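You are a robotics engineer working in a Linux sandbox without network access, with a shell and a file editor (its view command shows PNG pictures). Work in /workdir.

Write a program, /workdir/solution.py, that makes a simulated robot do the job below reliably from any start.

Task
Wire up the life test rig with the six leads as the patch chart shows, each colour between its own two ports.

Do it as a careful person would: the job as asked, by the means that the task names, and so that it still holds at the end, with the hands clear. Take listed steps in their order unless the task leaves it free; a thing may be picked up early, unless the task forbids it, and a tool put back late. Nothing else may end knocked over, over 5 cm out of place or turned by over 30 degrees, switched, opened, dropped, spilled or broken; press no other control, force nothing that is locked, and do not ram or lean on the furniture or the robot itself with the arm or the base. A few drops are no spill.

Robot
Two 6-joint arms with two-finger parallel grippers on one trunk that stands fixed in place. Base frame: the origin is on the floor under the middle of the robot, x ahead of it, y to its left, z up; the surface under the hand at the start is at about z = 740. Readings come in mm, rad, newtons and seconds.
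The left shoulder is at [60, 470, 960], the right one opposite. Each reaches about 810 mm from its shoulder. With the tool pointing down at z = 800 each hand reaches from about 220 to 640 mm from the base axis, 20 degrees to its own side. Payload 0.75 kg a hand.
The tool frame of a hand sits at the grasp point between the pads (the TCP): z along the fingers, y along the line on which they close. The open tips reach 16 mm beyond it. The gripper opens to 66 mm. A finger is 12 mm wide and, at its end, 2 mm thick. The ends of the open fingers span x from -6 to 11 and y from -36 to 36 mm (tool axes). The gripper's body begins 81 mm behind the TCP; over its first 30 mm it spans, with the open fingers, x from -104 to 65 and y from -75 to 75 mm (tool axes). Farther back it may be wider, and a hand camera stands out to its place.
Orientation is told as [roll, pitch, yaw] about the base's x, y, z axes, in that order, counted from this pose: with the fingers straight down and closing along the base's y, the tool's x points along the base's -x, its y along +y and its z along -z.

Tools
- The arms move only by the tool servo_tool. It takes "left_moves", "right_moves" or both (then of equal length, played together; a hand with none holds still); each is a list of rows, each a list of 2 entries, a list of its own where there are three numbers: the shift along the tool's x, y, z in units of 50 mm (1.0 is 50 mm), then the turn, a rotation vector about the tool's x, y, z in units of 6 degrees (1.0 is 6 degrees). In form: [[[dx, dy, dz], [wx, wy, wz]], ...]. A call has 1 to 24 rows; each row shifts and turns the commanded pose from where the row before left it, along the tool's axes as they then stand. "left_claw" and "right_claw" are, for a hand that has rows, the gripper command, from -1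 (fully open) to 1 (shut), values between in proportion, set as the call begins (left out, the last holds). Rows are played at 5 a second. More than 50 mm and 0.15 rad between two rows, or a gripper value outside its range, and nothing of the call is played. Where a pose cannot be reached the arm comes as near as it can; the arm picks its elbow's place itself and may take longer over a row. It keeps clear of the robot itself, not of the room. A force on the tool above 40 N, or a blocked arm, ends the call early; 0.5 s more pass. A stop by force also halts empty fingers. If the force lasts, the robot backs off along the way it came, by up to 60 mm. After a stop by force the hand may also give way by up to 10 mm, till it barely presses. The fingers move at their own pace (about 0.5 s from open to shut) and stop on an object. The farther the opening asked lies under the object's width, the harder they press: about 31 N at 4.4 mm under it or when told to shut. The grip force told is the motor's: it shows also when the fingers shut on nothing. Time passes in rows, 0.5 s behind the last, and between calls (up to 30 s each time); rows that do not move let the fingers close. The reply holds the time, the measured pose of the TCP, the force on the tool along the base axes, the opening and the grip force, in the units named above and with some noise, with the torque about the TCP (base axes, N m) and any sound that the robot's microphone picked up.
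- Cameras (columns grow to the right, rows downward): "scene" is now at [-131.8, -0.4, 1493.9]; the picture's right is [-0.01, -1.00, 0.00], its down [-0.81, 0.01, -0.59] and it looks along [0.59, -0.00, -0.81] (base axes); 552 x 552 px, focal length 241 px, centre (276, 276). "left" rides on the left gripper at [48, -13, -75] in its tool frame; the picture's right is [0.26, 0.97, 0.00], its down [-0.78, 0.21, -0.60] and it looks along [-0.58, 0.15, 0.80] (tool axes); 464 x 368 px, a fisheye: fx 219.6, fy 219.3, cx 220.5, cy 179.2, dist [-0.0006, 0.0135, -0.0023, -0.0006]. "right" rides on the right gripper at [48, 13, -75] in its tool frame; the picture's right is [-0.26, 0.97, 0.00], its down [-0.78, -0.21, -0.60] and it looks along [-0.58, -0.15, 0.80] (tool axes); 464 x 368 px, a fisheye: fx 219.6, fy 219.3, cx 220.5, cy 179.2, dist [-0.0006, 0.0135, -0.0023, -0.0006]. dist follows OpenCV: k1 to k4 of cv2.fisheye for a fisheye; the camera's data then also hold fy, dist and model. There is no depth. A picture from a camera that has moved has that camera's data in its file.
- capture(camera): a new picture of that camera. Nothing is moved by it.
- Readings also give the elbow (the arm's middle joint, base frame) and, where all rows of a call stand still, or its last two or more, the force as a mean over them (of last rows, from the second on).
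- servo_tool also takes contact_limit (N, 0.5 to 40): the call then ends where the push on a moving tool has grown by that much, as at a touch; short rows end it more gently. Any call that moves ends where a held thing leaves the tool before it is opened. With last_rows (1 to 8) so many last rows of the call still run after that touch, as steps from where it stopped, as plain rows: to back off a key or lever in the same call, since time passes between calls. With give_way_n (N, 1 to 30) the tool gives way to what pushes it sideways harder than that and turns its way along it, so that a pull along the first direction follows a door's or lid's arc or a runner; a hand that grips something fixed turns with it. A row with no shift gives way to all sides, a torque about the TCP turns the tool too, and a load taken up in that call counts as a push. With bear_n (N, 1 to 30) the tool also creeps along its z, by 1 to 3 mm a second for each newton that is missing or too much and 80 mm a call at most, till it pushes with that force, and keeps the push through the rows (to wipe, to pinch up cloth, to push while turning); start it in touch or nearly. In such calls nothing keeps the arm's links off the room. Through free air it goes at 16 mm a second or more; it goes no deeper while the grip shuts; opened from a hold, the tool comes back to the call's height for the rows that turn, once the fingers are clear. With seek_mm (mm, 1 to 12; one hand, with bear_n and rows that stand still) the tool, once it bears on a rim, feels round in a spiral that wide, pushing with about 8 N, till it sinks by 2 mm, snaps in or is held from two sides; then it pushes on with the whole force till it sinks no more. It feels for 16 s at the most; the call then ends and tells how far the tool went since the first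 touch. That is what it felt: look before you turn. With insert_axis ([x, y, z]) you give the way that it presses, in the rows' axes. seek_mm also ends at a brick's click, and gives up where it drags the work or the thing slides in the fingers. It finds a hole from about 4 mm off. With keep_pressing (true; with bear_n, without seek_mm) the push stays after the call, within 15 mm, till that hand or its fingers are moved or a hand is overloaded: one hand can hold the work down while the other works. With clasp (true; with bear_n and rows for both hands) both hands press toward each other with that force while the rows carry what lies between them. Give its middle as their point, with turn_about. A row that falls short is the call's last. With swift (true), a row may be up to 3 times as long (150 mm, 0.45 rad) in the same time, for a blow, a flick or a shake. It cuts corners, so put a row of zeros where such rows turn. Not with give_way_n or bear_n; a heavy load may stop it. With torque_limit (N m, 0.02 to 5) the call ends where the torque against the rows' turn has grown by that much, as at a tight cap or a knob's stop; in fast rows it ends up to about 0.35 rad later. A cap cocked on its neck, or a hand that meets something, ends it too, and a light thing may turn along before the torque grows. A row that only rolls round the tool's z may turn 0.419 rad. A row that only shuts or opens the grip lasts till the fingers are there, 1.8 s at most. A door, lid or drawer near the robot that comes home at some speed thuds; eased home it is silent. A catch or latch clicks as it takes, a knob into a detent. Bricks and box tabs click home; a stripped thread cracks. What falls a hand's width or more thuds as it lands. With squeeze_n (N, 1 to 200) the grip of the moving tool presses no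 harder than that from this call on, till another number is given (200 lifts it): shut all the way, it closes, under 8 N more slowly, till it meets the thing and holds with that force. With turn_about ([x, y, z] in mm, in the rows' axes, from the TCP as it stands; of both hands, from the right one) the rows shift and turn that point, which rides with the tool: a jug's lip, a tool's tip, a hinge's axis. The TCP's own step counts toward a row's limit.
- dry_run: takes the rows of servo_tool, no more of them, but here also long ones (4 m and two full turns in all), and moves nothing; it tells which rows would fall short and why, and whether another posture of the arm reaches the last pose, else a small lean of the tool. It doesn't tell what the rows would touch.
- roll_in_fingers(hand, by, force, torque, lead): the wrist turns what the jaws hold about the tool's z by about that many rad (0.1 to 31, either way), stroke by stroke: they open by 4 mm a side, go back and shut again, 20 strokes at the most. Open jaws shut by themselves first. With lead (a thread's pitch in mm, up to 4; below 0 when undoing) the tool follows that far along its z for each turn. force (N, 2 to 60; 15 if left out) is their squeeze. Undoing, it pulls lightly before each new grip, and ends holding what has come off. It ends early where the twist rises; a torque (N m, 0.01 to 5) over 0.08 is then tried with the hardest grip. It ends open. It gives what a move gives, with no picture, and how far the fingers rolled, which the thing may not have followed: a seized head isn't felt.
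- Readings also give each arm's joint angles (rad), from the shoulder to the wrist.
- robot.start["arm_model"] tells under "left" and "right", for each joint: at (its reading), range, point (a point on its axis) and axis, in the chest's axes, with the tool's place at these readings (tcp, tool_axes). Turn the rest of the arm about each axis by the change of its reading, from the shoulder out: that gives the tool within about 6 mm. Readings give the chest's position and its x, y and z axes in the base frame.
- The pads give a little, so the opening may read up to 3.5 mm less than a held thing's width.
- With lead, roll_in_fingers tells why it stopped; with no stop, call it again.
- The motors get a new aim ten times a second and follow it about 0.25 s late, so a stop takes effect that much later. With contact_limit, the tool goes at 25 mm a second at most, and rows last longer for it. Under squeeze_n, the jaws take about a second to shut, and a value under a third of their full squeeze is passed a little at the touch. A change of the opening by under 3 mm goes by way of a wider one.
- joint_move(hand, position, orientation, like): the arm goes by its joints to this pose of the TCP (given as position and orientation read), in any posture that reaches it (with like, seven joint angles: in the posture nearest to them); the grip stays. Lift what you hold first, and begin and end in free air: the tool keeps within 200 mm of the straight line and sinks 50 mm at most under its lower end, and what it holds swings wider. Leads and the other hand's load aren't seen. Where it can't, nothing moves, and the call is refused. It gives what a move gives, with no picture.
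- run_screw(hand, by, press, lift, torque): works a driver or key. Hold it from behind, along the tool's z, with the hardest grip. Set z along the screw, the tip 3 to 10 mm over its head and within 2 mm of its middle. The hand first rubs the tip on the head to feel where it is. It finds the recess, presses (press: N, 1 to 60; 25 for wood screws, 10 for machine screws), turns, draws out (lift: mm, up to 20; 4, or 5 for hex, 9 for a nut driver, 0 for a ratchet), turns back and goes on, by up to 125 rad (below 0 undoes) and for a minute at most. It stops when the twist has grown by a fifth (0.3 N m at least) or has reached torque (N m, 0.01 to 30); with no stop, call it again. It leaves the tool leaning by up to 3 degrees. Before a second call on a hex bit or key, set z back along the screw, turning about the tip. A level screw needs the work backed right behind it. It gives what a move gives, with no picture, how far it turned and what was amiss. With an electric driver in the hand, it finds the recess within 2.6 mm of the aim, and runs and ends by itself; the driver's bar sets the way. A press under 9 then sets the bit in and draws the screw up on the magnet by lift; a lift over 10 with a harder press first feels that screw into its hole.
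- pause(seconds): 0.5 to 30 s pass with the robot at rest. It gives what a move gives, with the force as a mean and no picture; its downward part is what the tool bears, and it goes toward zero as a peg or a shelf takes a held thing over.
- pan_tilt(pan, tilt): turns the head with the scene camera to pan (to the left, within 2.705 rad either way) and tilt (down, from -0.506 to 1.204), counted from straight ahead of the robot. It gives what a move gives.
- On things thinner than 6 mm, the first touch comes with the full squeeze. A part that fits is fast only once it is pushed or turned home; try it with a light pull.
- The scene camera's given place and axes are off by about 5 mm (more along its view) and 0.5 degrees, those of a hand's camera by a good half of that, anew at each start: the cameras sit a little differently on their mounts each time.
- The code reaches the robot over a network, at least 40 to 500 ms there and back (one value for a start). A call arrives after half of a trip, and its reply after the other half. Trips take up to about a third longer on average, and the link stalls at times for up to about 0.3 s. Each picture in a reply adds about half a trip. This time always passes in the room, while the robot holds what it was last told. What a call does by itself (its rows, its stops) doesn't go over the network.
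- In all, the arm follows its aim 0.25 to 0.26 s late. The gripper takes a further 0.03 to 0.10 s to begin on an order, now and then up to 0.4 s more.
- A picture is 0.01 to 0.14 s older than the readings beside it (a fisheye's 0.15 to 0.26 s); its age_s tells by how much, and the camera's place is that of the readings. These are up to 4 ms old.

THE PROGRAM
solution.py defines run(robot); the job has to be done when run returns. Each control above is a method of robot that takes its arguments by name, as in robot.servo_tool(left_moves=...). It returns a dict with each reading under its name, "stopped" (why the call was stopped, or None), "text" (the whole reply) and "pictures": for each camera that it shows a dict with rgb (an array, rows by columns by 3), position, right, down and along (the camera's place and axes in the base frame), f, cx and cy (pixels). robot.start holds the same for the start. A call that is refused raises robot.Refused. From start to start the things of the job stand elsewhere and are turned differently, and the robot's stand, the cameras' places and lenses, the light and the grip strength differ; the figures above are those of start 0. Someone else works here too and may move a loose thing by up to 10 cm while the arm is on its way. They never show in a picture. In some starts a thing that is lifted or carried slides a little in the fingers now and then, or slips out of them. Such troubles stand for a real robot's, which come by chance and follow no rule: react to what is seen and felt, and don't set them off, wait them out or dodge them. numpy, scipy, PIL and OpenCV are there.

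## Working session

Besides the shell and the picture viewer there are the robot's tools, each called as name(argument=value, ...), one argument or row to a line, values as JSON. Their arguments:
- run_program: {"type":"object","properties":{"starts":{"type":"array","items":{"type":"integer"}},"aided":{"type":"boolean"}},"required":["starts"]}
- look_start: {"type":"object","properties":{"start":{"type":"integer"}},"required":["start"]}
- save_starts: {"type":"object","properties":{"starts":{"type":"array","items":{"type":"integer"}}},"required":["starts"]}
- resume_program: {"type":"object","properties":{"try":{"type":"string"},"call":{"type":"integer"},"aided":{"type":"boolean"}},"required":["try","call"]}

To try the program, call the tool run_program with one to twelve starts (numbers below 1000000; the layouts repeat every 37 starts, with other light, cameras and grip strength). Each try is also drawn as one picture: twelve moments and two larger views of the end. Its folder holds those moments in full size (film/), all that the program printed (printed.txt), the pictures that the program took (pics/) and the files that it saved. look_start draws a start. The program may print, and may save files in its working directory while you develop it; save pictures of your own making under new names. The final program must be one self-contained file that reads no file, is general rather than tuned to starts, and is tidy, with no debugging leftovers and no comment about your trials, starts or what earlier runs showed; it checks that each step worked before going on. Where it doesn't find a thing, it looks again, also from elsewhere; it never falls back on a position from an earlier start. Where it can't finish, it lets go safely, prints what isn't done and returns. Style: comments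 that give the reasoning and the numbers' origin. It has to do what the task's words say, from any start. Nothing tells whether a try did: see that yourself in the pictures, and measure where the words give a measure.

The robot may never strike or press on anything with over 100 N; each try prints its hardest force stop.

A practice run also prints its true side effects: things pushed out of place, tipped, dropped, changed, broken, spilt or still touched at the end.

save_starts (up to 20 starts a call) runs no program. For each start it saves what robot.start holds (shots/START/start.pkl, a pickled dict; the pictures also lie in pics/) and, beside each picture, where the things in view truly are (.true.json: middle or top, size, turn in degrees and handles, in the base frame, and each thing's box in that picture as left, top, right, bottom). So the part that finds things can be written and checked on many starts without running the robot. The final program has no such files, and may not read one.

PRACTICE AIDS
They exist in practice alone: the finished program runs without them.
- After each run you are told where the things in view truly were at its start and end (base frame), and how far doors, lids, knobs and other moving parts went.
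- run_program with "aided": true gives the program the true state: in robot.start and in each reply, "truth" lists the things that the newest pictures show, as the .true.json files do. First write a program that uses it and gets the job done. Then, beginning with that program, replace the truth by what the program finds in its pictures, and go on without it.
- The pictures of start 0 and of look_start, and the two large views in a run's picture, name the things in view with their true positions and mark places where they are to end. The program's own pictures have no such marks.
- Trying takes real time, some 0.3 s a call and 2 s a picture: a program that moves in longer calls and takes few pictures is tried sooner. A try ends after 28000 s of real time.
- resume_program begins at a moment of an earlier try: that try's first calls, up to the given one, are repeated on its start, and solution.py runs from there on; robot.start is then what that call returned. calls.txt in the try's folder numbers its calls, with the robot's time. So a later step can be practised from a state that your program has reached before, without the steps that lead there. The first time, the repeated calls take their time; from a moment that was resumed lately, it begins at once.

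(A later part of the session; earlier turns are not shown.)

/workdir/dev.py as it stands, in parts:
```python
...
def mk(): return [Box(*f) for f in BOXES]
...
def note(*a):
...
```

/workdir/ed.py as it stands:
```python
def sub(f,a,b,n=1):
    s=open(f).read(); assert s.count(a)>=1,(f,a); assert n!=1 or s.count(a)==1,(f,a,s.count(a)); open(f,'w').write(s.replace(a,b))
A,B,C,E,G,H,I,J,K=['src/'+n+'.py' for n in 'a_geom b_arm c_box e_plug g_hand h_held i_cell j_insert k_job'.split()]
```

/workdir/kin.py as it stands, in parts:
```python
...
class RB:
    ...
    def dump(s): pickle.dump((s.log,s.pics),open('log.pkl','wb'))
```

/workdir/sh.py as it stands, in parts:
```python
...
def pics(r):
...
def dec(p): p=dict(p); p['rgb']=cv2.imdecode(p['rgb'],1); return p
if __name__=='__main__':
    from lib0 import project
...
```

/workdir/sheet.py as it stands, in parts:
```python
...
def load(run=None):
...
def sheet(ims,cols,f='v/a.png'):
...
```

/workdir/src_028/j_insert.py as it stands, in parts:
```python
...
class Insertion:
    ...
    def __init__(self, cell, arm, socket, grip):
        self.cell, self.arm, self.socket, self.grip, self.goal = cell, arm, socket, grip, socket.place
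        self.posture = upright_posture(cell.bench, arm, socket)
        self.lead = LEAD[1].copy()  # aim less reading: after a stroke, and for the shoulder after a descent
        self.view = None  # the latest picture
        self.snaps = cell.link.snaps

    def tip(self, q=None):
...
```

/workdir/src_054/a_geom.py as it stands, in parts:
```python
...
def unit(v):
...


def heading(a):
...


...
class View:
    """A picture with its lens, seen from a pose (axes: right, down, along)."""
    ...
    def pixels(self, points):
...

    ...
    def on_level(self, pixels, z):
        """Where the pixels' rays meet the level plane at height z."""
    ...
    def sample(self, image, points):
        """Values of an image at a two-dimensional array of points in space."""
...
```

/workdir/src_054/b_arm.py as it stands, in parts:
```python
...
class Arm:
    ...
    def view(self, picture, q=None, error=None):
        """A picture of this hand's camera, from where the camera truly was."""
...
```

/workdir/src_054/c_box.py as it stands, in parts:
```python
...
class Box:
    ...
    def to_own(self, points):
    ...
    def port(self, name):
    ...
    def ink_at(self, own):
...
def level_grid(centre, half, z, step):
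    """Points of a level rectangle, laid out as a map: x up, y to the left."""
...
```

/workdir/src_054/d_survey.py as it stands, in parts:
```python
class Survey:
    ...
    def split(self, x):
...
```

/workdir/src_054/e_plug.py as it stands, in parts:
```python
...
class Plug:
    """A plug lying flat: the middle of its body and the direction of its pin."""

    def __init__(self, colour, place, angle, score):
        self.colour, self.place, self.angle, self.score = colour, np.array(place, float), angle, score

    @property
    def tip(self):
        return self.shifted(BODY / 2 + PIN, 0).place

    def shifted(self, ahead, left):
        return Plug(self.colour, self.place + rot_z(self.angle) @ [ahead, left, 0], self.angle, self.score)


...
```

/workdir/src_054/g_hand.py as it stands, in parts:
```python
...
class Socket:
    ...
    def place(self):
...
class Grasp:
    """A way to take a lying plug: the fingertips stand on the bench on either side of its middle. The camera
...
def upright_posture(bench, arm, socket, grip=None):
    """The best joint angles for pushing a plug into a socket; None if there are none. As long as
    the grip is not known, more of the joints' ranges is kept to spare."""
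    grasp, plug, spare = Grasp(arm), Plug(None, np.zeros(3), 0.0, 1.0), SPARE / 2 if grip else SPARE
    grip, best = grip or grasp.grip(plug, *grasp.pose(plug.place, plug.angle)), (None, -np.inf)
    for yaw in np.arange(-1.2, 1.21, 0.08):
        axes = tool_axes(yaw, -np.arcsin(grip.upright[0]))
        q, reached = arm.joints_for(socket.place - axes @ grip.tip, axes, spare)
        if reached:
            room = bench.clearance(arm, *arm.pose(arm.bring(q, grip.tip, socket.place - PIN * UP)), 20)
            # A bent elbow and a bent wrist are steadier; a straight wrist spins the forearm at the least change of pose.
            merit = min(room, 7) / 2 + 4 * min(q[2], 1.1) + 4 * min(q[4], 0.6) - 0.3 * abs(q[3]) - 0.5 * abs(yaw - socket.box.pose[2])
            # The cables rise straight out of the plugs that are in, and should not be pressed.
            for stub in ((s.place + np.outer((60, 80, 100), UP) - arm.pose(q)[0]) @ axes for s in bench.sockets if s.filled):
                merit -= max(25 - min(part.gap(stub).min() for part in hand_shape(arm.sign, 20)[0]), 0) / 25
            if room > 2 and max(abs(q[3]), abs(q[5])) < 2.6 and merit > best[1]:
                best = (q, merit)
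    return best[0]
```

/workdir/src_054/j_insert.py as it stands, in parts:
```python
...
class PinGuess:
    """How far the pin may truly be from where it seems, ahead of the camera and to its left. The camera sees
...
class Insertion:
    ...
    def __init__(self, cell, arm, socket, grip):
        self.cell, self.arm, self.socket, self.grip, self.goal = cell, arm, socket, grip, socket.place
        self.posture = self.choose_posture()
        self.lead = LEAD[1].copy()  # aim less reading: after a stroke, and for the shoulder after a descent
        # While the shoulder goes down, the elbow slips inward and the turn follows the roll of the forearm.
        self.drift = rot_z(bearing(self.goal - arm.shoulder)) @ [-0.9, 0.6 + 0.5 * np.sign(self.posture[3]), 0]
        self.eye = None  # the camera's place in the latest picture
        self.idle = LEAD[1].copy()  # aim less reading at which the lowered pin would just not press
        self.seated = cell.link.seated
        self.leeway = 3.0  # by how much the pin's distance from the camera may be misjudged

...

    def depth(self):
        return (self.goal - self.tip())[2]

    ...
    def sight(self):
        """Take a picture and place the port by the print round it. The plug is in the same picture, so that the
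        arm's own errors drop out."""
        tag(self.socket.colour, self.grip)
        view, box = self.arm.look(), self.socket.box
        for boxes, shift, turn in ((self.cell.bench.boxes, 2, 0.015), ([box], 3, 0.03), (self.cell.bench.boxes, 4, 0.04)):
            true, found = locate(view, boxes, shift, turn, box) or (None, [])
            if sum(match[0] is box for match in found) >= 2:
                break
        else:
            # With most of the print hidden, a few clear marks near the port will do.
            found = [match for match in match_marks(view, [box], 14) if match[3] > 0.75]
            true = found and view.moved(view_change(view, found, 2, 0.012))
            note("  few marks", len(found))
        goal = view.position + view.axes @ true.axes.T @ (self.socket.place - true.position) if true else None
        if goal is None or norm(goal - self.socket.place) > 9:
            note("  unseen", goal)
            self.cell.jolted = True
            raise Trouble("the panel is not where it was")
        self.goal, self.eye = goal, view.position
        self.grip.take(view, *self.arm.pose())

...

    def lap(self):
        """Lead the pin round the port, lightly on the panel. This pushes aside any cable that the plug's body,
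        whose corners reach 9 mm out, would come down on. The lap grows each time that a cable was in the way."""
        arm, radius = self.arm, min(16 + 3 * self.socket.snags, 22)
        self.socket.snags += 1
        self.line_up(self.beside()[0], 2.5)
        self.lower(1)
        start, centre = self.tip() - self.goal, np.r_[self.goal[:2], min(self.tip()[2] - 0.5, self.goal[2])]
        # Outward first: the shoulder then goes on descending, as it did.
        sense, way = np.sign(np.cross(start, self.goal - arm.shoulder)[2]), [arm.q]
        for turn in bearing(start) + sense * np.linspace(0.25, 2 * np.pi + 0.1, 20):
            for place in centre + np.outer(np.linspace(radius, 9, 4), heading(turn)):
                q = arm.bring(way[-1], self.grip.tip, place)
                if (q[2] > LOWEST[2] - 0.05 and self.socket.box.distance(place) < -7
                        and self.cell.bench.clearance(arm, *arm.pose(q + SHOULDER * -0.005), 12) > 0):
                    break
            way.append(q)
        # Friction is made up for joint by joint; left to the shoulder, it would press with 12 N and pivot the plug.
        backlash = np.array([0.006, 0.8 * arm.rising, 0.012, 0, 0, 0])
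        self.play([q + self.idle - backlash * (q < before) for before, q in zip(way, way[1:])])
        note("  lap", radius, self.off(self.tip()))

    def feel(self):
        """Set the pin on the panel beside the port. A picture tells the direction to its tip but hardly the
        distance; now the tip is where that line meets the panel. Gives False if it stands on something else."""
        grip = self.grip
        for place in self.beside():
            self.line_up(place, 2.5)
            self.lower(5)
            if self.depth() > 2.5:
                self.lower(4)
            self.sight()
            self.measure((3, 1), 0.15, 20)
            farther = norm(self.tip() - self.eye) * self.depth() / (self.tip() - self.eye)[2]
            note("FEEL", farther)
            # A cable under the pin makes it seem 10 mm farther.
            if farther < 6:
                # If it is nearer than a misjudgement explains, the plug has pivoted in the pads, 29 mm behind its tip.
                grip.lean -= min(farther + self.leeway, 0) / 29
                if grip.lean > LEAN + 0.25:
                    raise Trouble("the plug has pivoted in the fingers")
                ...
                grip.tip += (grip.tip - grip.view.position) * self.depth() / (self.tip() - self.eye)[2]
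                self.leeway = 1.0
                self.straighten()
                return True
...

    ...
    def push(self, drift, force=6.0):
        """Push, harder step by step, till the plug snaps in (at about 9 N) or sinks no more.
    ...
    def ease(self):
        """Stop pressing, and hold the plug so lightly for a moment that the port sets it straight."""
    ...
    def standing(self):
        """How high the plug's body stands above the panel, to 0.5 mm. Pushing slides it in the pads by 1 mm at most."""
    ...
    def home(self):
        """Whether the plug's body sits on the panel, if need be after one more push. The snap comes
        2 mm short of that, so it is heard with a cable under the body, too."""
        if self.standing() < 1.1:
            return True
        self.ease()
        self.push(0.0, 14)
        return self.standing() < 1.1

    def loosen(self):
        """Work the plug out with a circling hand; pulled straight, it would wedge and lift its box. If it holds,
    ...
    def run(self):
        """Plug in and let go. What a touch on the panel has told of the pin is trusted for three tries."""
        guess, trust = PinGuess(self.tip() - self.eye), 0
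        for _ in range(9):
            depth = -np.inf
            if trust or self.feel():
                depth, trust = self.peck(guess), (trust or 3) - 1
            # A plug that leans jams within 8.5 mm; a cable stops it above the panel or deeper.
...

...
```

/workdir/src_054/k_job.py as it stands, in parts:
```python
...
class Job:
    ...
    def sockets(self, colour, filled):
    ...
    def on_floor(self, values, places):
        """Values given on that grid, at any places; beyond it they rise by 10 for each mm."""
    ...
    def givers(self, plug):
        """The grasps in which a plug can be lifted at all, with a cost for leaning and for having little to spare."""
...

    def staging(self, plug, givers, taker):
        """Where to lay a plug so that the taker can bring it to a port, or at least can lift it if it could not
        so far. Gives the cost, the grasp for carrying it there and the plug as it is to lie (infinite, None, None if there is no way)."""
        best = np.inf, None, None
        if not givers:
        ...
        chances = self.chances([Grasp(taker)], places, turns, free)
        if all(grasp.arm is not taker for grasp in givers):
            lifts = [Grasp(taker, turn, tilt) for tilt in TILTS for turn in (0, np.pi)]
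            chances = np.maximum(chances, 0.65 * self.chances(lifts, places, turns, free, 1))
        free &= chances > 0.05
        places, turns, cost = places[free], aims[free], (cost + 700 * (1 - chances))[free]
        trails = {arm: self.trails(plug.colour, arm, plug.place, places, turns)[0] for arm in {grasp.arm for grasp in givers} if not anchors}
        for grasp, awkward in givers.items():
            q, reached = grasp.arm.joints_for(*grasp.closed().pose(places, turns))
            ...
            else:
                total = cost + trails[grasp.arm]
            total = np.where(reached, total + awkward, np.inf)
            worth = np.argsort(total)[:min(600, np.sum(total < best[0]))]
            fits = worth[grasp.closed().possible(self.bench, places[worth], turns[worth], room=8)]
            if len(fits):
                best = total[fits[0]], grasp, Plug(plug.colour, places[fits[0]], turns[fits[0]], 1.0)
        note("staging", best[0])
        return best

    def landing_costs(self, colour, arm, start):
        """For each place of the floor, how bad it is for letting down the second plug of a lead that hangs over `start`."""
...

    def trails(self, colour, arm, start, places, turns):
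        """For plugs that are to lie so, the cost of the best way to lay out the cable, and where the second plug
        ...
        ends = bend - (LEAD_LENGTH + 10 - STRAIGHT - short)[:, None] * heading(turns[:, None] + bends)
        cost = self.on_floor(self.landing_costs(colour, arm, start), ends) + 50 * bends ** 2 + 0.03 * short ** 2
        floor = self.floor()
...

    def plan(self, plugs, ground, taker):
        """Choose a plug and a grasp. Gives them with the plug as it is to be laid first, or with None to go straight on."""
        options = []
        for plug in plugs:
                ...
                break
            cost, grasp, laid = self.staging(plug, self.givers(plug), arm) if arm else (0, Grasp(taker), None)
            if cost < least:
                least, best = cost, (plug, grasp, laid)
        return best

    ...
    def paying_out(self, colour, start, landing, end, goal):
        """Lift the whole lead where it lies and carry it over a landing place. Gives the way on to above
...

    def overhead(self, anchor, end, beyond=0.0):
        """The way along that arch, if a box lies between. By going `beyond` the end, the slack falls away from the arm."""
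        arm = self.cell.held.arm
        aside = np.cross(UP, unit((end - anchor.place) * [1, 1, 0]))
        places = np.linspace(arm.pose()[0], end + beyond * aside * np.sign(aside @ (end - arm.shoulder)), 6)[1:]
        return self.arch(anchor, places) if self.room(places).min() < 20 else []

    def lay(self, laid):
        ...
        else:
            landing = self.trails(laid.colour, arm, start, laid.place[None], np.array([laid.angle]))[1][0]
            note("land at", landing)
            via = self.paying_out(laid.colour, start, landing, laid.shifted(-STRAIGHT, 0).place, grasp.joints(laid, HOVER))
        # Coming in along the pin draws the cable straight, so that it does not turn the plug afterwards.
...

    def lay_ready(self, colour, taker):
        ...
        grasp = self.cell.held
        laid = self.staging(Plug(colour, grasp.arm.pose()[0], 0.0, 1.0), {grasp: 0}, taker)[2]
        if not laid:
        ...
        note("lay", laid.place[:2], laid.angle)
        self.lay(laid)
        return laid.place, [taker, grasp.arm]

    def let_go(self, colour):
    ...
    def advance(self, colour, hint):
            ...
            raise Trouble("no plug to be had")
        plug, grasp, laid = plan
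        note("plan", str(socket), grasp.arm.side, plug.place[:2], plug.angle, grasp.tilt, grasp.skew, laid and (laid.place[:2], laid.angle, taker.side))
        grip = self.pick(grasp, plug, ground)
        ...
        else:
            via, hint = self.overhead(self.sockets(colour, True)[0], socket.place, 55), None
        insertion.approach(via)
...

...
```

```bash
cd /workdir && cat > mkport.py <<'E'
import sys,glob,re,pickle,numpy as np
from sh import pics,dec
from dev import *
out=[]
for d in sorted(g for r in (43,44,54) for g in glob.glob(f'runs/{r:03d}_*')):
    Lg=open(d+'/log.txt').read().split('\n'); P=pics(d); S=[]; cur=None
    for i,l in enumerate(Lg):
        m=re.match(r'    #(\d+) pic (\d+)',l)
        if m: k=int(m[2])
        if l.startswith('plan'): job=l.split()[1:6]; S=[]; laps=0; cur=None
        if l.startswith('  lap'): laps+=1; S=[]
        if l.startswith('sight'):
            w=re.findall(r'-?[\d.]+',l); S=[s for s in S if s[0]!=k]+[(k,np.array(w[:3],float),np.array(w[3:6],float),float(w[6]))]
        if l.startswith('FEEL'):
            cur=dict(run=d[5:],job=job,laps=laps,feel=float(l.split()[1]),sights=[(kk,g,t,le,{a:b for a,b in P[kk].items() if a not in('truth','state')}) for kk,g,t,le in S[-2:]],pecks=[],stand=[]); out.append(cur)
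        if l.startswith('PECK') and cur: w=l.split(); cur['pecks'].append((float(w[1]),w[2]=='True',float(w[3])))
        if l.startswith('standing') and cur: cur['stand'].append(float(l.split()[1]))
pickle.dump(out,open('ports.pkl','wb')); print(len(out))
for i,c in enumerate(out):
    bad=c['feel']>6 or any(p[0]<-2 or (p[0]>8.5 and not p[1]) or (p[1] and p[2]<13) for p in c['pecks']) or any(s>0.85 for s in c['stand'])
    if bad: print(i,c['run'],c['job'][0],c['job'][3:],c['laps'],c['feel'],c['pecks'],c['stand'],[s[0] for s in c['sights']])
E
python mkport.py
```

```text
520
22 043_start151 blue ['counter', '3'] 1 -0.92 [(0.0, False, 0.33), (0.0, False, -0.03), (0.0, True, 12.75)] [2.14] [114]
23 043_start151 blue ['counter', '3'] 2 0.49 [(0.0, True, 12.62)] [2.76] [117]
47 043_start154 yellow ['sample', 'A'] 1 0.26 [(0.0, False, 1.43), (0.0, True, 13.78)] [2.21] [86]
48 043_start154 yellow ['sample', 'A'] 2 -1.62 [(0.0, True, 11.72)] [2.34] [89]
55 043_start154 red ['sample', 'FEED'] 1 -1.73 [(0.0, True, 14.06)] [2.41] [142]
58 043_start154 green ['sample', 'EARTH'] 1 -0.36 [(0.0, False, 1.37), (0.0, True, 14.47)] [1.72] [173]
90 043_start168 yellow ['counter', '2'] 1 -0.72 [(0.0, True, 13.71)] [0.97] [71]
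141 043_start58 blue ['sample', 'B'] 1 -2.36 [(0.0, True, 13.0)] [1.9] [201]
156 043_start61 white ['counter', '1'] 1 -2.25 [(0.0, True, 14.18)] [0.94] [47]
162 043_start61 blue ['sample', 'B'] 2 0.7 [(0.0, True, 12.01)] [1.39] [133]
163 043_start61 red ['battery', 'POS'] 1 3.56 [(0.0, True, 12.82)] [1.73] [142]
167 043_start61 green ['battery', 'EARTH'] 2 0.29 [(0.0, True, 14.03)] [0.96] [172]
189 043_start87 yellow ['counter', '2'] 1 -1.29 [(0.0, True, 13.65)] [0.89] [141]
208 043_start89 black ['battery', 'NEG'] 1 -0.21 [(0.0, True, 13.97)] [1.3] [34]
218 043_start89 red ['sample', 'FEED'] 1 1.29 [(0.0, True, 14.27)] [0.99] [130]
219 043_start89 green ['battery', 'EARTH'] 1 2.84 [(0.0, False, 0.86), (0.0, False, 0.35), (0.0, True, 14.14)] [1.24] [151]
221 043_start92 black ['battery', 'NEG'] 1 0.01 [(0.0, True, 12.46)] [1.8] [28]
222 043_start92 black ['battery', 'NEG'] 2 0.52 [(0.0, True, 12.74)] [1.28] [31]
278 044_start28 yellow ['sample', 'A'] 0 -1.85 [(12.7, True, 12.7)] [1.43, -0.85] [78, 79]
283 044_start28 green ['battery', 'EARTH'] 0 -0.2 [(-0.95, False, -0.95), (-0.75, False, -0.75), (12.33, True, 12.33)] [0.4] [139, 140]
310 044_start31 green ['sample', 'EARTH'] 0 -0.78 [(14.02, True, 14.02)] [1.85, 1.36] [144, 145]
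327 044_start33 yellow ['counter', '2'] 0 1.52 [(13.72, True, 13.72)] [1.73, 2.49] [91, 92]
328 044_start33 yellow ['counter', '2'] 1 0.47 [(13.86, True, 13.86)] [1.69, 2.24] [96]
329 044_start33 yellow ['counter', '2'] 2 0.04 [(9.91, True, 13.68)] [1.8, 4.49] [100]
343 044_start34 yellow ['counter', '2'] 0 -0.1 [(12.98, True, 12.98)] [1.1] [73, 74]
352 044_start35 black ['counter', 'COM'] 0 -2.65 [(12.82, True, 12.82)] [0.32] [40, 42]
361 044_start35 green ['battery', 'EARTH'] 0 0.25 [(12.25, True, 12.71)] [2.14, -1.53] [166, 168]
401 054_start227 white ['counter', '1'] 0 -0.62 [(12.95, True, 12.95)] [0.58] [45, 46]
409 054_start227 green ['battery', 'EARTH'] 0 1.56 [(13.71, True, 13.71)] [0.94] [153, 154]
441 054_start236 blue ['counter', '3'] 0 -2.2 [(13.36, True, 13.36)] [0.92] [126, 127]
450 054_start239 white ['counter', '1'] 0 -1.95 [(13.14, True, 13.14)] [0.95] [68, 69]
475 054_start245 white ['sample', 'C'] 0 -2.37 [(11.69, True, 11.69)] [2.14, 1.72] [62, 63]
489 054_start249 yellow ['counter', '2'] 0 -1.8 [(9.03, True, 13.12)] [1.04] [72, 73]
503 054_start251 yellow ['sample', 'A'] 0 -1.17 [(8.38, True, 12.77)] [1.1] [89, 90]
510 054_start251 green ['battery', 'EARTH'] 0 -6.06 [(13.44, True, 13.44)] [0.92] [156, 157]
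512 054_start252 white ['counter', '1'] 0 -0.76 [(12.98, True, 12.98)] [0.77] [79, 80]
```

```bash
cd /workdir && cat > vport.py <<'E'
import sys,pickle,cv2,numpy as np
from sh import dec
from dev import *
from sheet import sheet
D=pickle.load(open('ports.pkl','rb')); BX=mk()
def setup(c,j):
    k,g,tip,lean,p=c['sights'][j]; p=dec(p); v=View(p,*p['view'])
    for b,pose in zip(BX,p['boxes']): b.pose=pose
    box=[b for b in BX if b.name==c['job'][3]][0]
    return v,box,box.port(c['job'][4])+g,p,tip,lean
def tile(i,j,txt='',S=3.4,w=44):
    c=D[i]; v,box,goal,p,tip,lean=setup(c,j); q=v.pixels(goal)
    im=cv2.resize(cv2.getRectSubPix(p['rgb'],(2*w,int(1.3*w)),(float(q[0]),float(q[1]))),None,fx=S,fy=S,interpolation=cv2.INTER_CUBIC)
    for a in np.arange(0,6.28,0.4):
        u=((v.pixels(goal+11*heading(a)+2*UP)-q+[w,0.65*w])*S).astype(int); cv2.circle(im,(int(u[0]),int(u[1])),1,(255,0,255),-1)
    im=np.ascontiguousarray(im[::-1,::-1]); cv2.putText(im,f"{i} {c['job'][0]} {c['stand'][:1]} {txt}",(3,12),0,0.45,(0,255,255),1); return im
if __name__=='__main__':
    ids=[i for a in sys.argv[1:] for i in (range(*map(int,a.split(':'))) if ':' in a else [int(a)])]
    sheet([tile(i,j) for i in ids for j in (0,-1)],6)
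E
python - <<'E'
import pickle
D=pickle.load(open('/workdir/ports.pkl','rb'))
print([(i,c['job'][0],c['job'][3:],c['stand']) for i,c in enumerate(D) if c['run']=='054_start236'][:4])
E
python vport.py 278 283 310 327 343 352 361 401 409 436 437 441 450 475 489 503 510 512
```

```text
[(435, 'black', ['battery', 'NEG'], [0.3]), (436, 'black', ['counter', 'COM'], [0.57]), (437, 'white', ['counter', '1'], [0.41]), (438, 'white', ['sample', 'C'], [0.59])]
```

View /workdir/v/a.png

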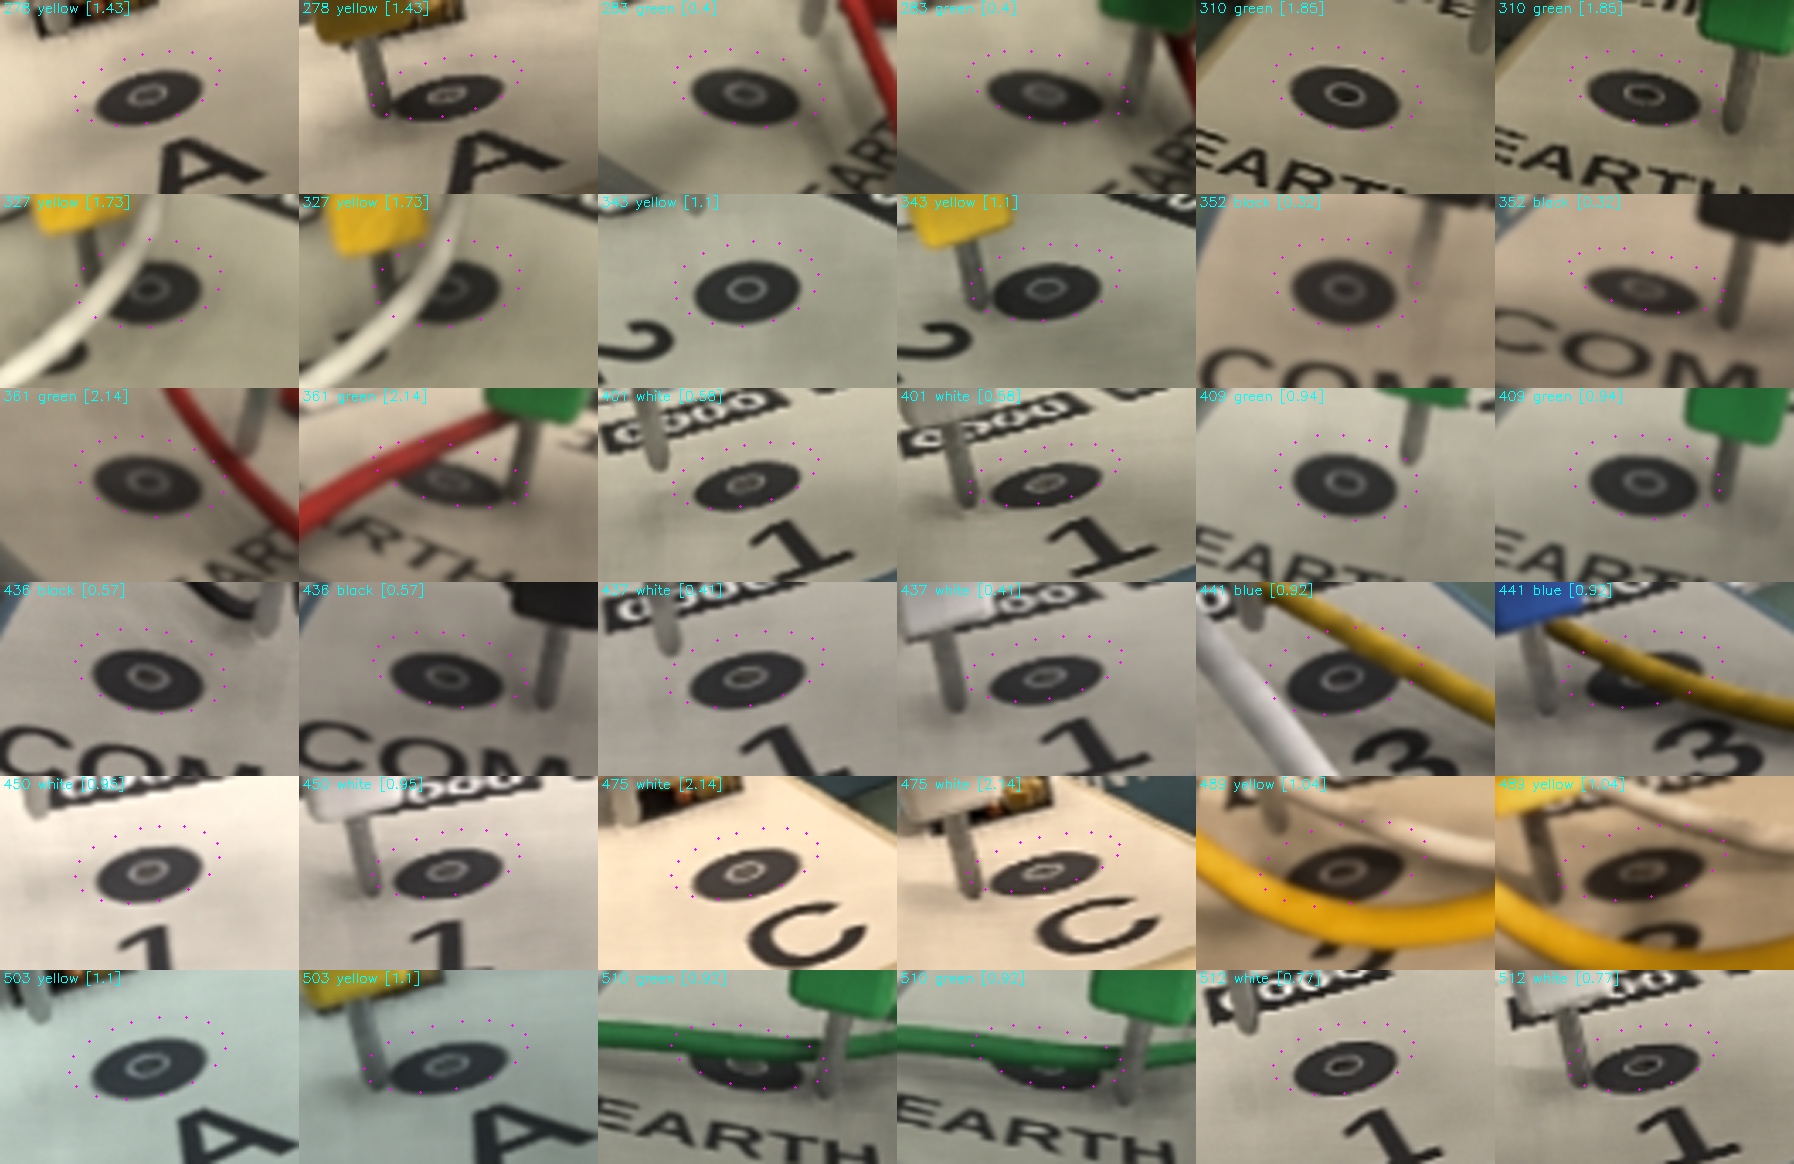

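```bash
cd /workdir && cat > t_bare.py <<'E'
from vport import *
def fouled(view, box, place, goal, tip):
    """view in arm's frame; goal = port there"""
    spots = level_grid((0, 0), (11, 11), 2, 0.5)
    pixels = view.pixels(goal + spots)
    own = box.to_own(view.on_level(pixels, goal[2]) - goal + place)
    pin = view.pixels(tip + np.outer(np.arange(PIN), UP))
    counts = (norm(spots[..., :2], axis=-1) < 11) & (norm(pixels[:, :, None] - pin, axis=-1).min(-1) > 9)
    ink = [box.ink_at(box.to_own(view.on_level(pixels + 3 * step[:2], goal[2]) - goal + place)) for step in RING]
    bare, ring = counts & (np.max(ink, 0) < 0.2) & (norm(own-box.to_own(place),axis=-1)>5), counts & (np.min(ink, 0) > 0.6)
    light = np.log(view.sample(cv2.GaussianBlur(view.rgb, (0, 0), 0.8), goal + spots) + 10.0)
    rest = light[bare] - spots[bare] @ np.linalg.lstsq(spots[bare], light[bare], rcond=None)[0]
    return np.percentile(np.abs(rest).max(1), 95), bare.sum(), ring.sum()
R=[]
for i,c in enumerate(D):
    v,box,goal,p,tip,lean=setup(c,-1); tcp,axes=p['pose']
    R.append(fouled(v,box,box.port(c['job'][4]),goal,tcp+axes@tip))
R=np.array(R); print(np.percentile(R,[5,25,50,75,85,90,95],axis=0))
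print([(i,round(R[i,0],2)) for i in (327,328,329,361,436,441,489,510)])
o=[i for i in np.argsort(-R[:,0]) if not D[i]['run'].startswith('043')]
sheet([tile(i,-1,'%.2f'%R[i,0],S=2.9) for i in o[:49]],7)
E
python t_bare.py
```

```text
[[  0.02 240.95 172.  ]
 [  0.03 271.   215.75]
 [  0.04 298.   245.  ]
 [  0.06 359.   277.  ]
 [  0.09 389.15 293.  ]
 [  0.16 423.   300.1 ]
 [  0.45 482.1  323.  ]]
[(327, np.float64(0.25)), (328, np.float64(0.26)), (329, np.float64(0.38)), (361, np.float64(0.62)), (436, np.float64(0.06)), (441, np.float64(1.0)), (489, np.float64(0.14)), (510, np.float64(0.23))]
```

View /workdir/v/a.png

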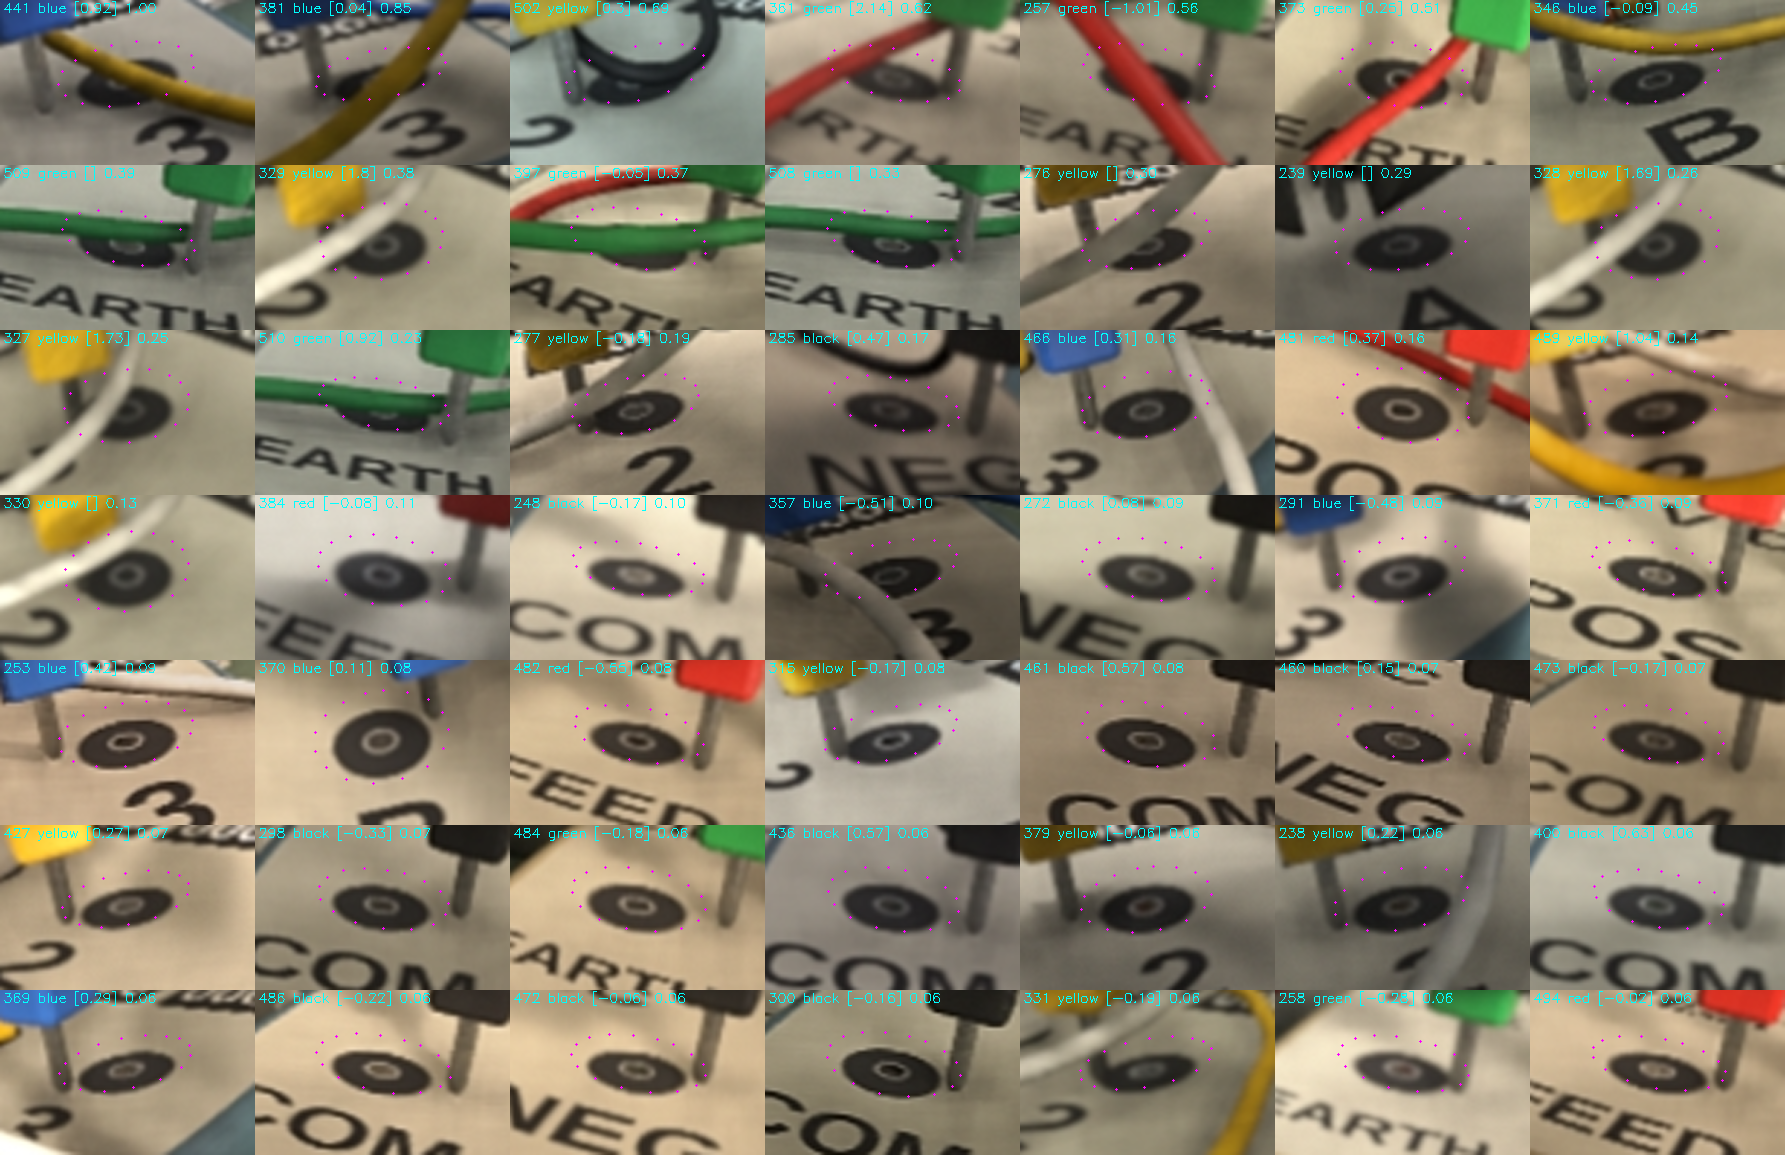

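```bash
cd /workdir && python - <<'E'
from ed import *
sub(J,"""        self.eye = None  # the camera's place in the latest picture
""","""        self.view = None  # the latest picture
        self.fouled = False  # whether a cable was seen at the port when the pin last stood beside it
""")
sub(J,"self.goal, self.eye = goal, view.position","self.goal, self.view = goal, view")
sub(J,"""    def depth(self):
""","""    def ray(self):
        return self.tip() - self.view.position

    def depth(self):
""")
sub(J,"norm(self.tip() - self.eye) * self.depth() / (self.tip() - self.eye)[2]","norm(self.ray()) * self.depth() / self.ray()[2]")
sub(J,"* self.depth() / (self.tip() - self.eye)[2]","* self.depth() / self.ray()[2]")
sub(J,"PinGuess(self.tip() - self.eye)","PinGuess(self.ray())")
sub(J,"""                self.leeway = 1.0
""","""                self.leeway, self.fouled = 1.0, self.sees_cable()
""")
sub(J,"""    def lap(self):
""","""    def sees_cable(self):
        \"\"\"Whether the latest picture shows a cable where the plug's body is to come down. Away from
        print and pin, a bare panel departs from even shading by a tenth at the most.\"\"\"
        view, box, spots = self.view, self.socket.box, level_grid((0, 0), (11, 11), 2, 0.5)
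        pixels, pin = view.pixels(self.goal + spots), view.pixels(self.tip() + np.outer(np.arange(PIN), UP))
        plain = (norm(spots[..., :2], axis=-1) < 11) & (norm(pixels[:, :, None] - pin, axis=-1).min(-1) > 9)
        for behind in (view.on_level(pixels + 3 * step[:2], self.goal[2]) - self.goal for step in RING):
            plain &= (box.ink_at(box.to_own(self.socket.place + behind)) < 0.2) & (norm(behind, axis=-1) > 5)
        light = np.log(view.sample(cv2.GaussianBlur(view.rgb, (0, 0), 0.8), self.goal + spots) + 10.0)[plain]
        uneven = np.abs(light - spots[plain] @ np.linalg.lstsq(spots[plain], light, rcond=None)[0]).max(1)
        note("CABLE" if np.sum(uneven > 0.12) > plain.sum() / 20 else "cable", np.percentile(uneven, 95))
        return np.sum(uneven > 0.12) > plain.sum() / 20

    def lap(self):
""")
sub(J,"""        2 mm short of that, so it is heard with a cable under the body, too.\"\"\"
        if self.standing() < 1.1:
            return True
        self.ease()
        self.push(0.0, 14)
        return self.standing() < 1.1
""","""        2 mm short of that, so it is heard with a cable under the body, too.\"\"\"
        doubt = 0.6 if self.fouled else 1.1
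        if self.standing() < doubt:
            return True
        self.ease()
        self.push(0.0, 14)
        return self.standing() < doubt
""")
sub(J,"""            if trust or self.feel():
""","""            # A cable that is still seen at the port after a lap most likely hangs in the air.
            if trust or self.feel() and (self.socket.snags or not self.fouled):
""")
sub(J,"for _ in range(9):\n            depth = -np.inf","for _ in range(10):\n            depth = -np.inf")
# handover by the second plug
sub(E,'''    """A plug lying flat: the middle of its body and the direction of its pin."""

    def __init__(self, colour, place, angle, score):
        self.colour, self.place, self.angle, self.score = colour, np.array(place, float), angle, score
''','''    """A plug lying flat: the middle of its body and the direction of its pin. One that was seen has
    a score, and one that is to be laid may have a place for its `twin`."""

    def __init__(self, colour, place, angle, score=1.0, twin=None):
        self.colour, self.place, self.angle, self.score, self.twin = colour, np.array(place, float), angle, score, twin
''')
sub(K,'''    def staging(self, plug, givers, taker):
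        """Where to lay a plug so that the taker can bring it to a port, or at least can lift it if it could not
        so far. Gives the cost, the grasp for carrying it there and the plug as it is to lie (infinite, None, None if there is no way)."""
''','''    def staging(self, plug, givers, taker, heir=None):
        """Where to lay a plug so that the taker can bring it to a port, or at least can lift it if it could not
        so far; with an `heir`, so that this arm can lift its twin. Gives the cost, the grasp for carrying
        it there and the plug as it is to lie (infinite, None, None if there is no way)."""
''')
sub(K,'''        if all(grasp.arm is not taker for grasp in givers):
            lifts = [Grasp(taker, turn, tilt) for tilt in TILTS for turn in (0, np.pi)]
            chances = np.maximum(chances, 0.65 * self.chances(lifts, places, turns, free, 1))
        free &= chances > 0.05
''','''        lifts = {arm: [Grasp(arm, turn, tilt) for tilt in TILTS for turn in (0, np.pi)] for arm in self.arms}
        if heir or all(grasp.arm is not taker for grasp in givers):
            chances = np.maximum(chances, 0.65 * self.chances(lifts[taker], places, turns, free, 1))
        # The twin lands less exactly, and may point any way.
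        remote = 1500 * (1 - self.chances(lifts[heir], places, turns, room > 10, 3).mean(-1)) if heir else 0
        free &= chances > 0.05
''')
sub(K,'''        trails = {arm: self.trails(plug.colour, arm, plug.place, places, turns)[0] for arm in {grasp.arm for grasp in givers} if not anchors}
''','''        trails = {arm: self.trails(plug.colour, self.landing_costs(plug.colour, arm, plug.place) + remote, places, turns)
                  for arm in {grasp.arm for grasp in givers} if not anchors}
''')
sub(K,"total = cost + trails[grasp.arm]\n","total = cost + trails[grasp.arm][0]\n")
sub(K,'''            if len(fits):
                best = total[fits[0]], grasp, Plug(plug.colour, places[fits[0]], turns[fits[0]], 1.0)
''','''            for k in fits[:1]:
                best = total[k], grasp, Plug(plug.colour, places[k], turns[k], twin=None if anchors else trails[grasp.arm][1][k])
''')
sub(K,"def trails(self, colour, arm, start, places, turns):","def trails(self, colour, landing_costs, places, turns):")
sub(K,"self.on_floor(self.landing_costs(colour, arm, start), ends)","self.on_floor(landing_costs, ends)")
sub(K,'''        """Choose a plug and a grasp. Gives them with the plug as it is to be laid first, or with None to go straight on."""
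''','''        """Choose a plug and a grasp. Gives them with the plug as it is to be laid first (None to go straight on),
        and whether the taker is then to fetch its twin instead."""
''')
sub(K,'''            cost, grasp, laid = self.staging(plug, self.givers(plug), arm) if arm else (0, Grasp(taker), None)
            if cost < least:
                least, best = cost, (plug, grasp, laid)
''','''            # If that has not helped, a box takes up the ground that both arms reach. A hanging plug gets farther.
            heir = taker if self.tried and arm is not taker and not self.sockets(plug.colour, True) else None
            cost, grasp, laid = self.staging(plug, self.givers(plug), arm, heir) if arm else (0, Grasp(taker), None)
            if cost < least:
                least, best = cost, (plug, grasp, laid, heir is taker)
''')
sub(K,'''            landing = self.trails(laid.colour, arm, start, laid.place[None], np.array([laid.angle]))[1][0]
            note("land at", landing)
            via = self.paying_out(laid.colour, start, landing,''','''            note("land at", laid.twin)
            via = self.paying_out(laid.colour, start, laid.twin,''')
sub(K,"Plug(colour, grasp.arm.pose()[0], 0.0, 1.0)","Plug(colour, grasp.arm.pose()[0], 0.0)")
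sub(G,"Plug(None, np.zeros(3), 0.0, 1.0)","Plug(None, np.zeros(3), 0.0)")
sub(K,"plug, grasp, laid = plan\n","plug, grasp, laid, by_twin = plan\n")
sub(K,'''            self.lay(laid)
            return laid.place, [taker, grasp.arm]
        if not grip''','''            self.lay(laid)
            return laid.twin if by_twin else laid.place, [taker, grasp.arm]
        if not grip''')
sub(K,'''    def overhead(self, anchor, end, beyond=0.0):
        """The way along that arch, if a box lies between. By going `beyond` the end, the slack falls away from the arm."""
        arm = self.cell.held.arm
        aside = np.cross(UP, unit((end - anchor.place) * [1, 1, 0]))
        places = np.linspace(arm.pose()[0], end + beyond * aside * np.sign(aside @ (end - arm.shoulder)), 6)[1:]
''','''    def overhead(self, anchor, end):
        """The way along that arch to above `end`, if a box lies between."""
        places = np.linspace(self.cell.held.arm.pose()[0], end, 6)[1:]
''')
sub(K,"socket.place, 55), None","socket.place), None")
E
grep -n "overhead\|trails\|plan(" t_smoke.py t_smoke2.py; cat t_smoke.py
```

```text
t_smoke.py:27:            plan=job.plan(pl,job.ground,taker)
t_smoke.py:35:                    c,e=job.trails(col,grasp.arm,plug.place,laid.place[None],np.array([laid.angle])); c='%.0f'%c[0]
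t_smoke.py:42:            else: via=job.overhead(job.sockets(col,True)[0],socket.place,55)
from fake import *
from sh import pics,dec,sheet
import time,sys,dev
class LL:
    def say(s,*a):
        if V or a[0]=='hang' and H: print('   ',*map(fmt,a))
    def keep(s): pass
V='v' in sys.argv; H='h' in sys.argv
dev.L=LL(); ims=[]
COL=dict(red=(255,0,0),green=(0,255,0),blue=(60,120,255),yellow=(255,255,0),white=(255,255,255),black=(0,0,0))
for s in map(int,sys.argv[1].split(',')):
    cell=cell_from(sorted(glob.glob(f'runs/028_start{s}/state*.pkl'),key=lambda f:int(f.split('state')[-1][:-4]))[0],s-37); job=Job(cell)
    P=[p for p in pics(f'28_{s}') if p['cam']=='scene']; v=View(dec(P[1])).moved(cell.head_shift)
    cell.link.capture=lambda c:v.picture
    if 's' in sys.argv: job.burdened=lambda *a,n=itertools.count(): next(n)%2==0
    job.ground=Ground(v,(450,30),(260,600),cell.bench.solids); done=[]
    g=level_grid((450,30),(270,620),TABLE+5,1.8); im=np.ascontiguousarray(cv2.remap(v.rgb,v.pixels(g).astype(np.float32),None,cv2.INTER_CUBIC))
    px=lambda p:(int((650-p[1])/1.8),int((720-p[0])/1.8))
    def arrow(p,a,c,t=2): cv2.arrowedLine(im,px(p-20*heading(a)),px(p+25*heading(a)),COL[c],t)
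    for col in job.order():
        t=time.process_time(); c0=cell.link.readings['clock']; out=f'{s} {col}'
        pl=job.ground.plugs(col)[:2]; job.tried=[]
        try:
          for step in range(5):
            if not job.sockets(col,False): break
            (socket,taker),*later=job.course(col)
            plan=job.plan(pl,job.ground,taker)
            if not plan: out+=' NONE'; break
            plug,grasp,laid=plan
            cell.travel(grasp.arm,grasp.joints(plug,HOVER),opening=JAWS); job.touch_down(grasp,plug); grasp.arm.play([grasp.arm.aim],opening=0); cell.held=grasp
            grip=grasp.grip(plug,*grasp.arm.pose())
            if laid:
                c=''
                if not job.sockets(col,True):
                    c,e=job.trails(col,grasp.arm,plug.place,laid.place[None],np.array([laid.angle])); c='%.0f'%c[0]
                    cv2.polylines(im,[np.array([px(e[0]),px(laid.shifted(-STRAIGHT,0).place),px(laid.place)])],False,COL[col],1); cv2.circle(im,px(e[0]),4,COL[col],1)
                job.lay(laid); pl=[laid]; out+=f' | {grasp.arm.side[0]} t{grasp.turn:.0f} {grasp.tilt:.1f} lay {fmt(laid.place[:2])} {laid.angle:.1f} {c}'; arrow(laid.place,laid.angle,col,1); continue
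            ins=Insertion(cell,taker,socket,grip); ins.sight=lambda:None; ins.measure=lambda *a:None; ins.standing=lambda:0
            if later:
                place,landing=job.landing_for_port(col,taker,plug.place,socket,later[0][1]); via=job.paying_out(col,plug.place,landing,socket.place,ins.posture)
                pl=[Plug(col,place,bearing(landing-socket.place),1)]; arrow(place,pl[0].angle,col); out+=f' land d{norm((place-socket.place)[:2]):.0f}'
            else: via=job.overhead(job.sockets(col,True)[0],socket.place,55)
            miss=sum(taker.passing(taker.q,p) is None for p in via)
            ins.approach(via); ins.release(); out+=f' | {taker.side[0]} {socket.box.name[0]}{socket.name} b{len(ins.beside())}'+(f' miss{miss}' if miss else '')
        except Trouble as e: out+=f' TROUBLE {e}'; job.let_go(col)
        job.ground.evidence[col]*=0
        print(out,'cpu %.1f sim %.0f'%(time.process_time()-t,cell.link.readings['clock']-c0),flush=True)
    ims.append(im)
sheet(ims,2)
print('swift rows',cell.link.robot.swifts)
```

```bash
cd /workdir && sed -i 's/plug,grasp,laid=plan/plug,grasp,laid,bt=plan/; s/socket.place,55)/socket.place)/; s/c,e=job.trails(col,grasp.arm,plug.place,laid.place\[None\],np.array(\[laid.angle\])); c=.%.0f.%c\[0\]/e=[laid.twin]; c=fmt(laid.twin[:2])+" TWIN"*bt/; s/job.lay(laid); pl=\[laid\]/job.lay(laid); pl=[Plug(col,laid.twin,bearing(laid.twin-laid.place)) if bt else laid]/' t_smoke.py && sed -e "s/for s in map(int,sys.argv\[1\].split(',')):/for s in map(int,sys.argv[1].split(',')):/; s/runs\/028_start/runs\/054_start/; s/,s-37)/,s%37)/; s/28_{s}/54_{s}/; s/range(5)/range(8)/" t_smoke.py > t_smoke54.py && python t_smoke54.py 252; grep -n "plan yellow lead in sample" runs/054_start236/log.txt
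```

```text
252 black land d283 | l bNEG b1 | l t0 0.2 lay (327 342) 2.2  | l cCOM b1 cpu 1.3 sim 49
252 white land d279 | r c1 b1 | r t0 0.2 lay (447 -418) -1.6  | r sC b1 cpu 1.4 sim 51
252 yellow | l t0 0.2 lay (267 142) -1.6 (547 401) | r t0 -0.4 lay (507 -438) -1.8 (254 -224) land d275 | r c2 b1 | r sA b1 cpu 3.4 sim 89
252 blue | l t0 0.2 lay (267 142) -1.6 (547 401) | r t0 -0.4 lay (507 -438) -1.8 (254 -224) land d265 | r c3 b1 | r sB b1 cpu 3.5 sim 90
252 red land d277 | l bPOS b1 | l sFEED b1 cpu 1.1 sim 41
252 green | r t0 0.2 lay (287 -438) -3.1 (546 -159) | r t0 0.2 lay (287 -278) -1.0 (305 179) TWIN | l t0 0.2 lay (467 402) 1.8 (233 131) land d261 | l bEARTH b1 | l sEARTH b1 cpu 10.8 sim 107
swift rows 0
618:plan yellow lead in sample A right (476 -121) 1.93 -0.17 0 [(385 -338) -2.49 right]
645:plan yellow lead in sample A right (431 -137) -1.19 0.17 0 [(365 -318) -2.39 right]
665:plan yellow lead in sample A right (432 -138) -1.19 -0.17 0 [(385 -338) -1.97 right]
761:plan yellow lead in sample A right (429 -340) -2.30 0.65 0.00 None
```

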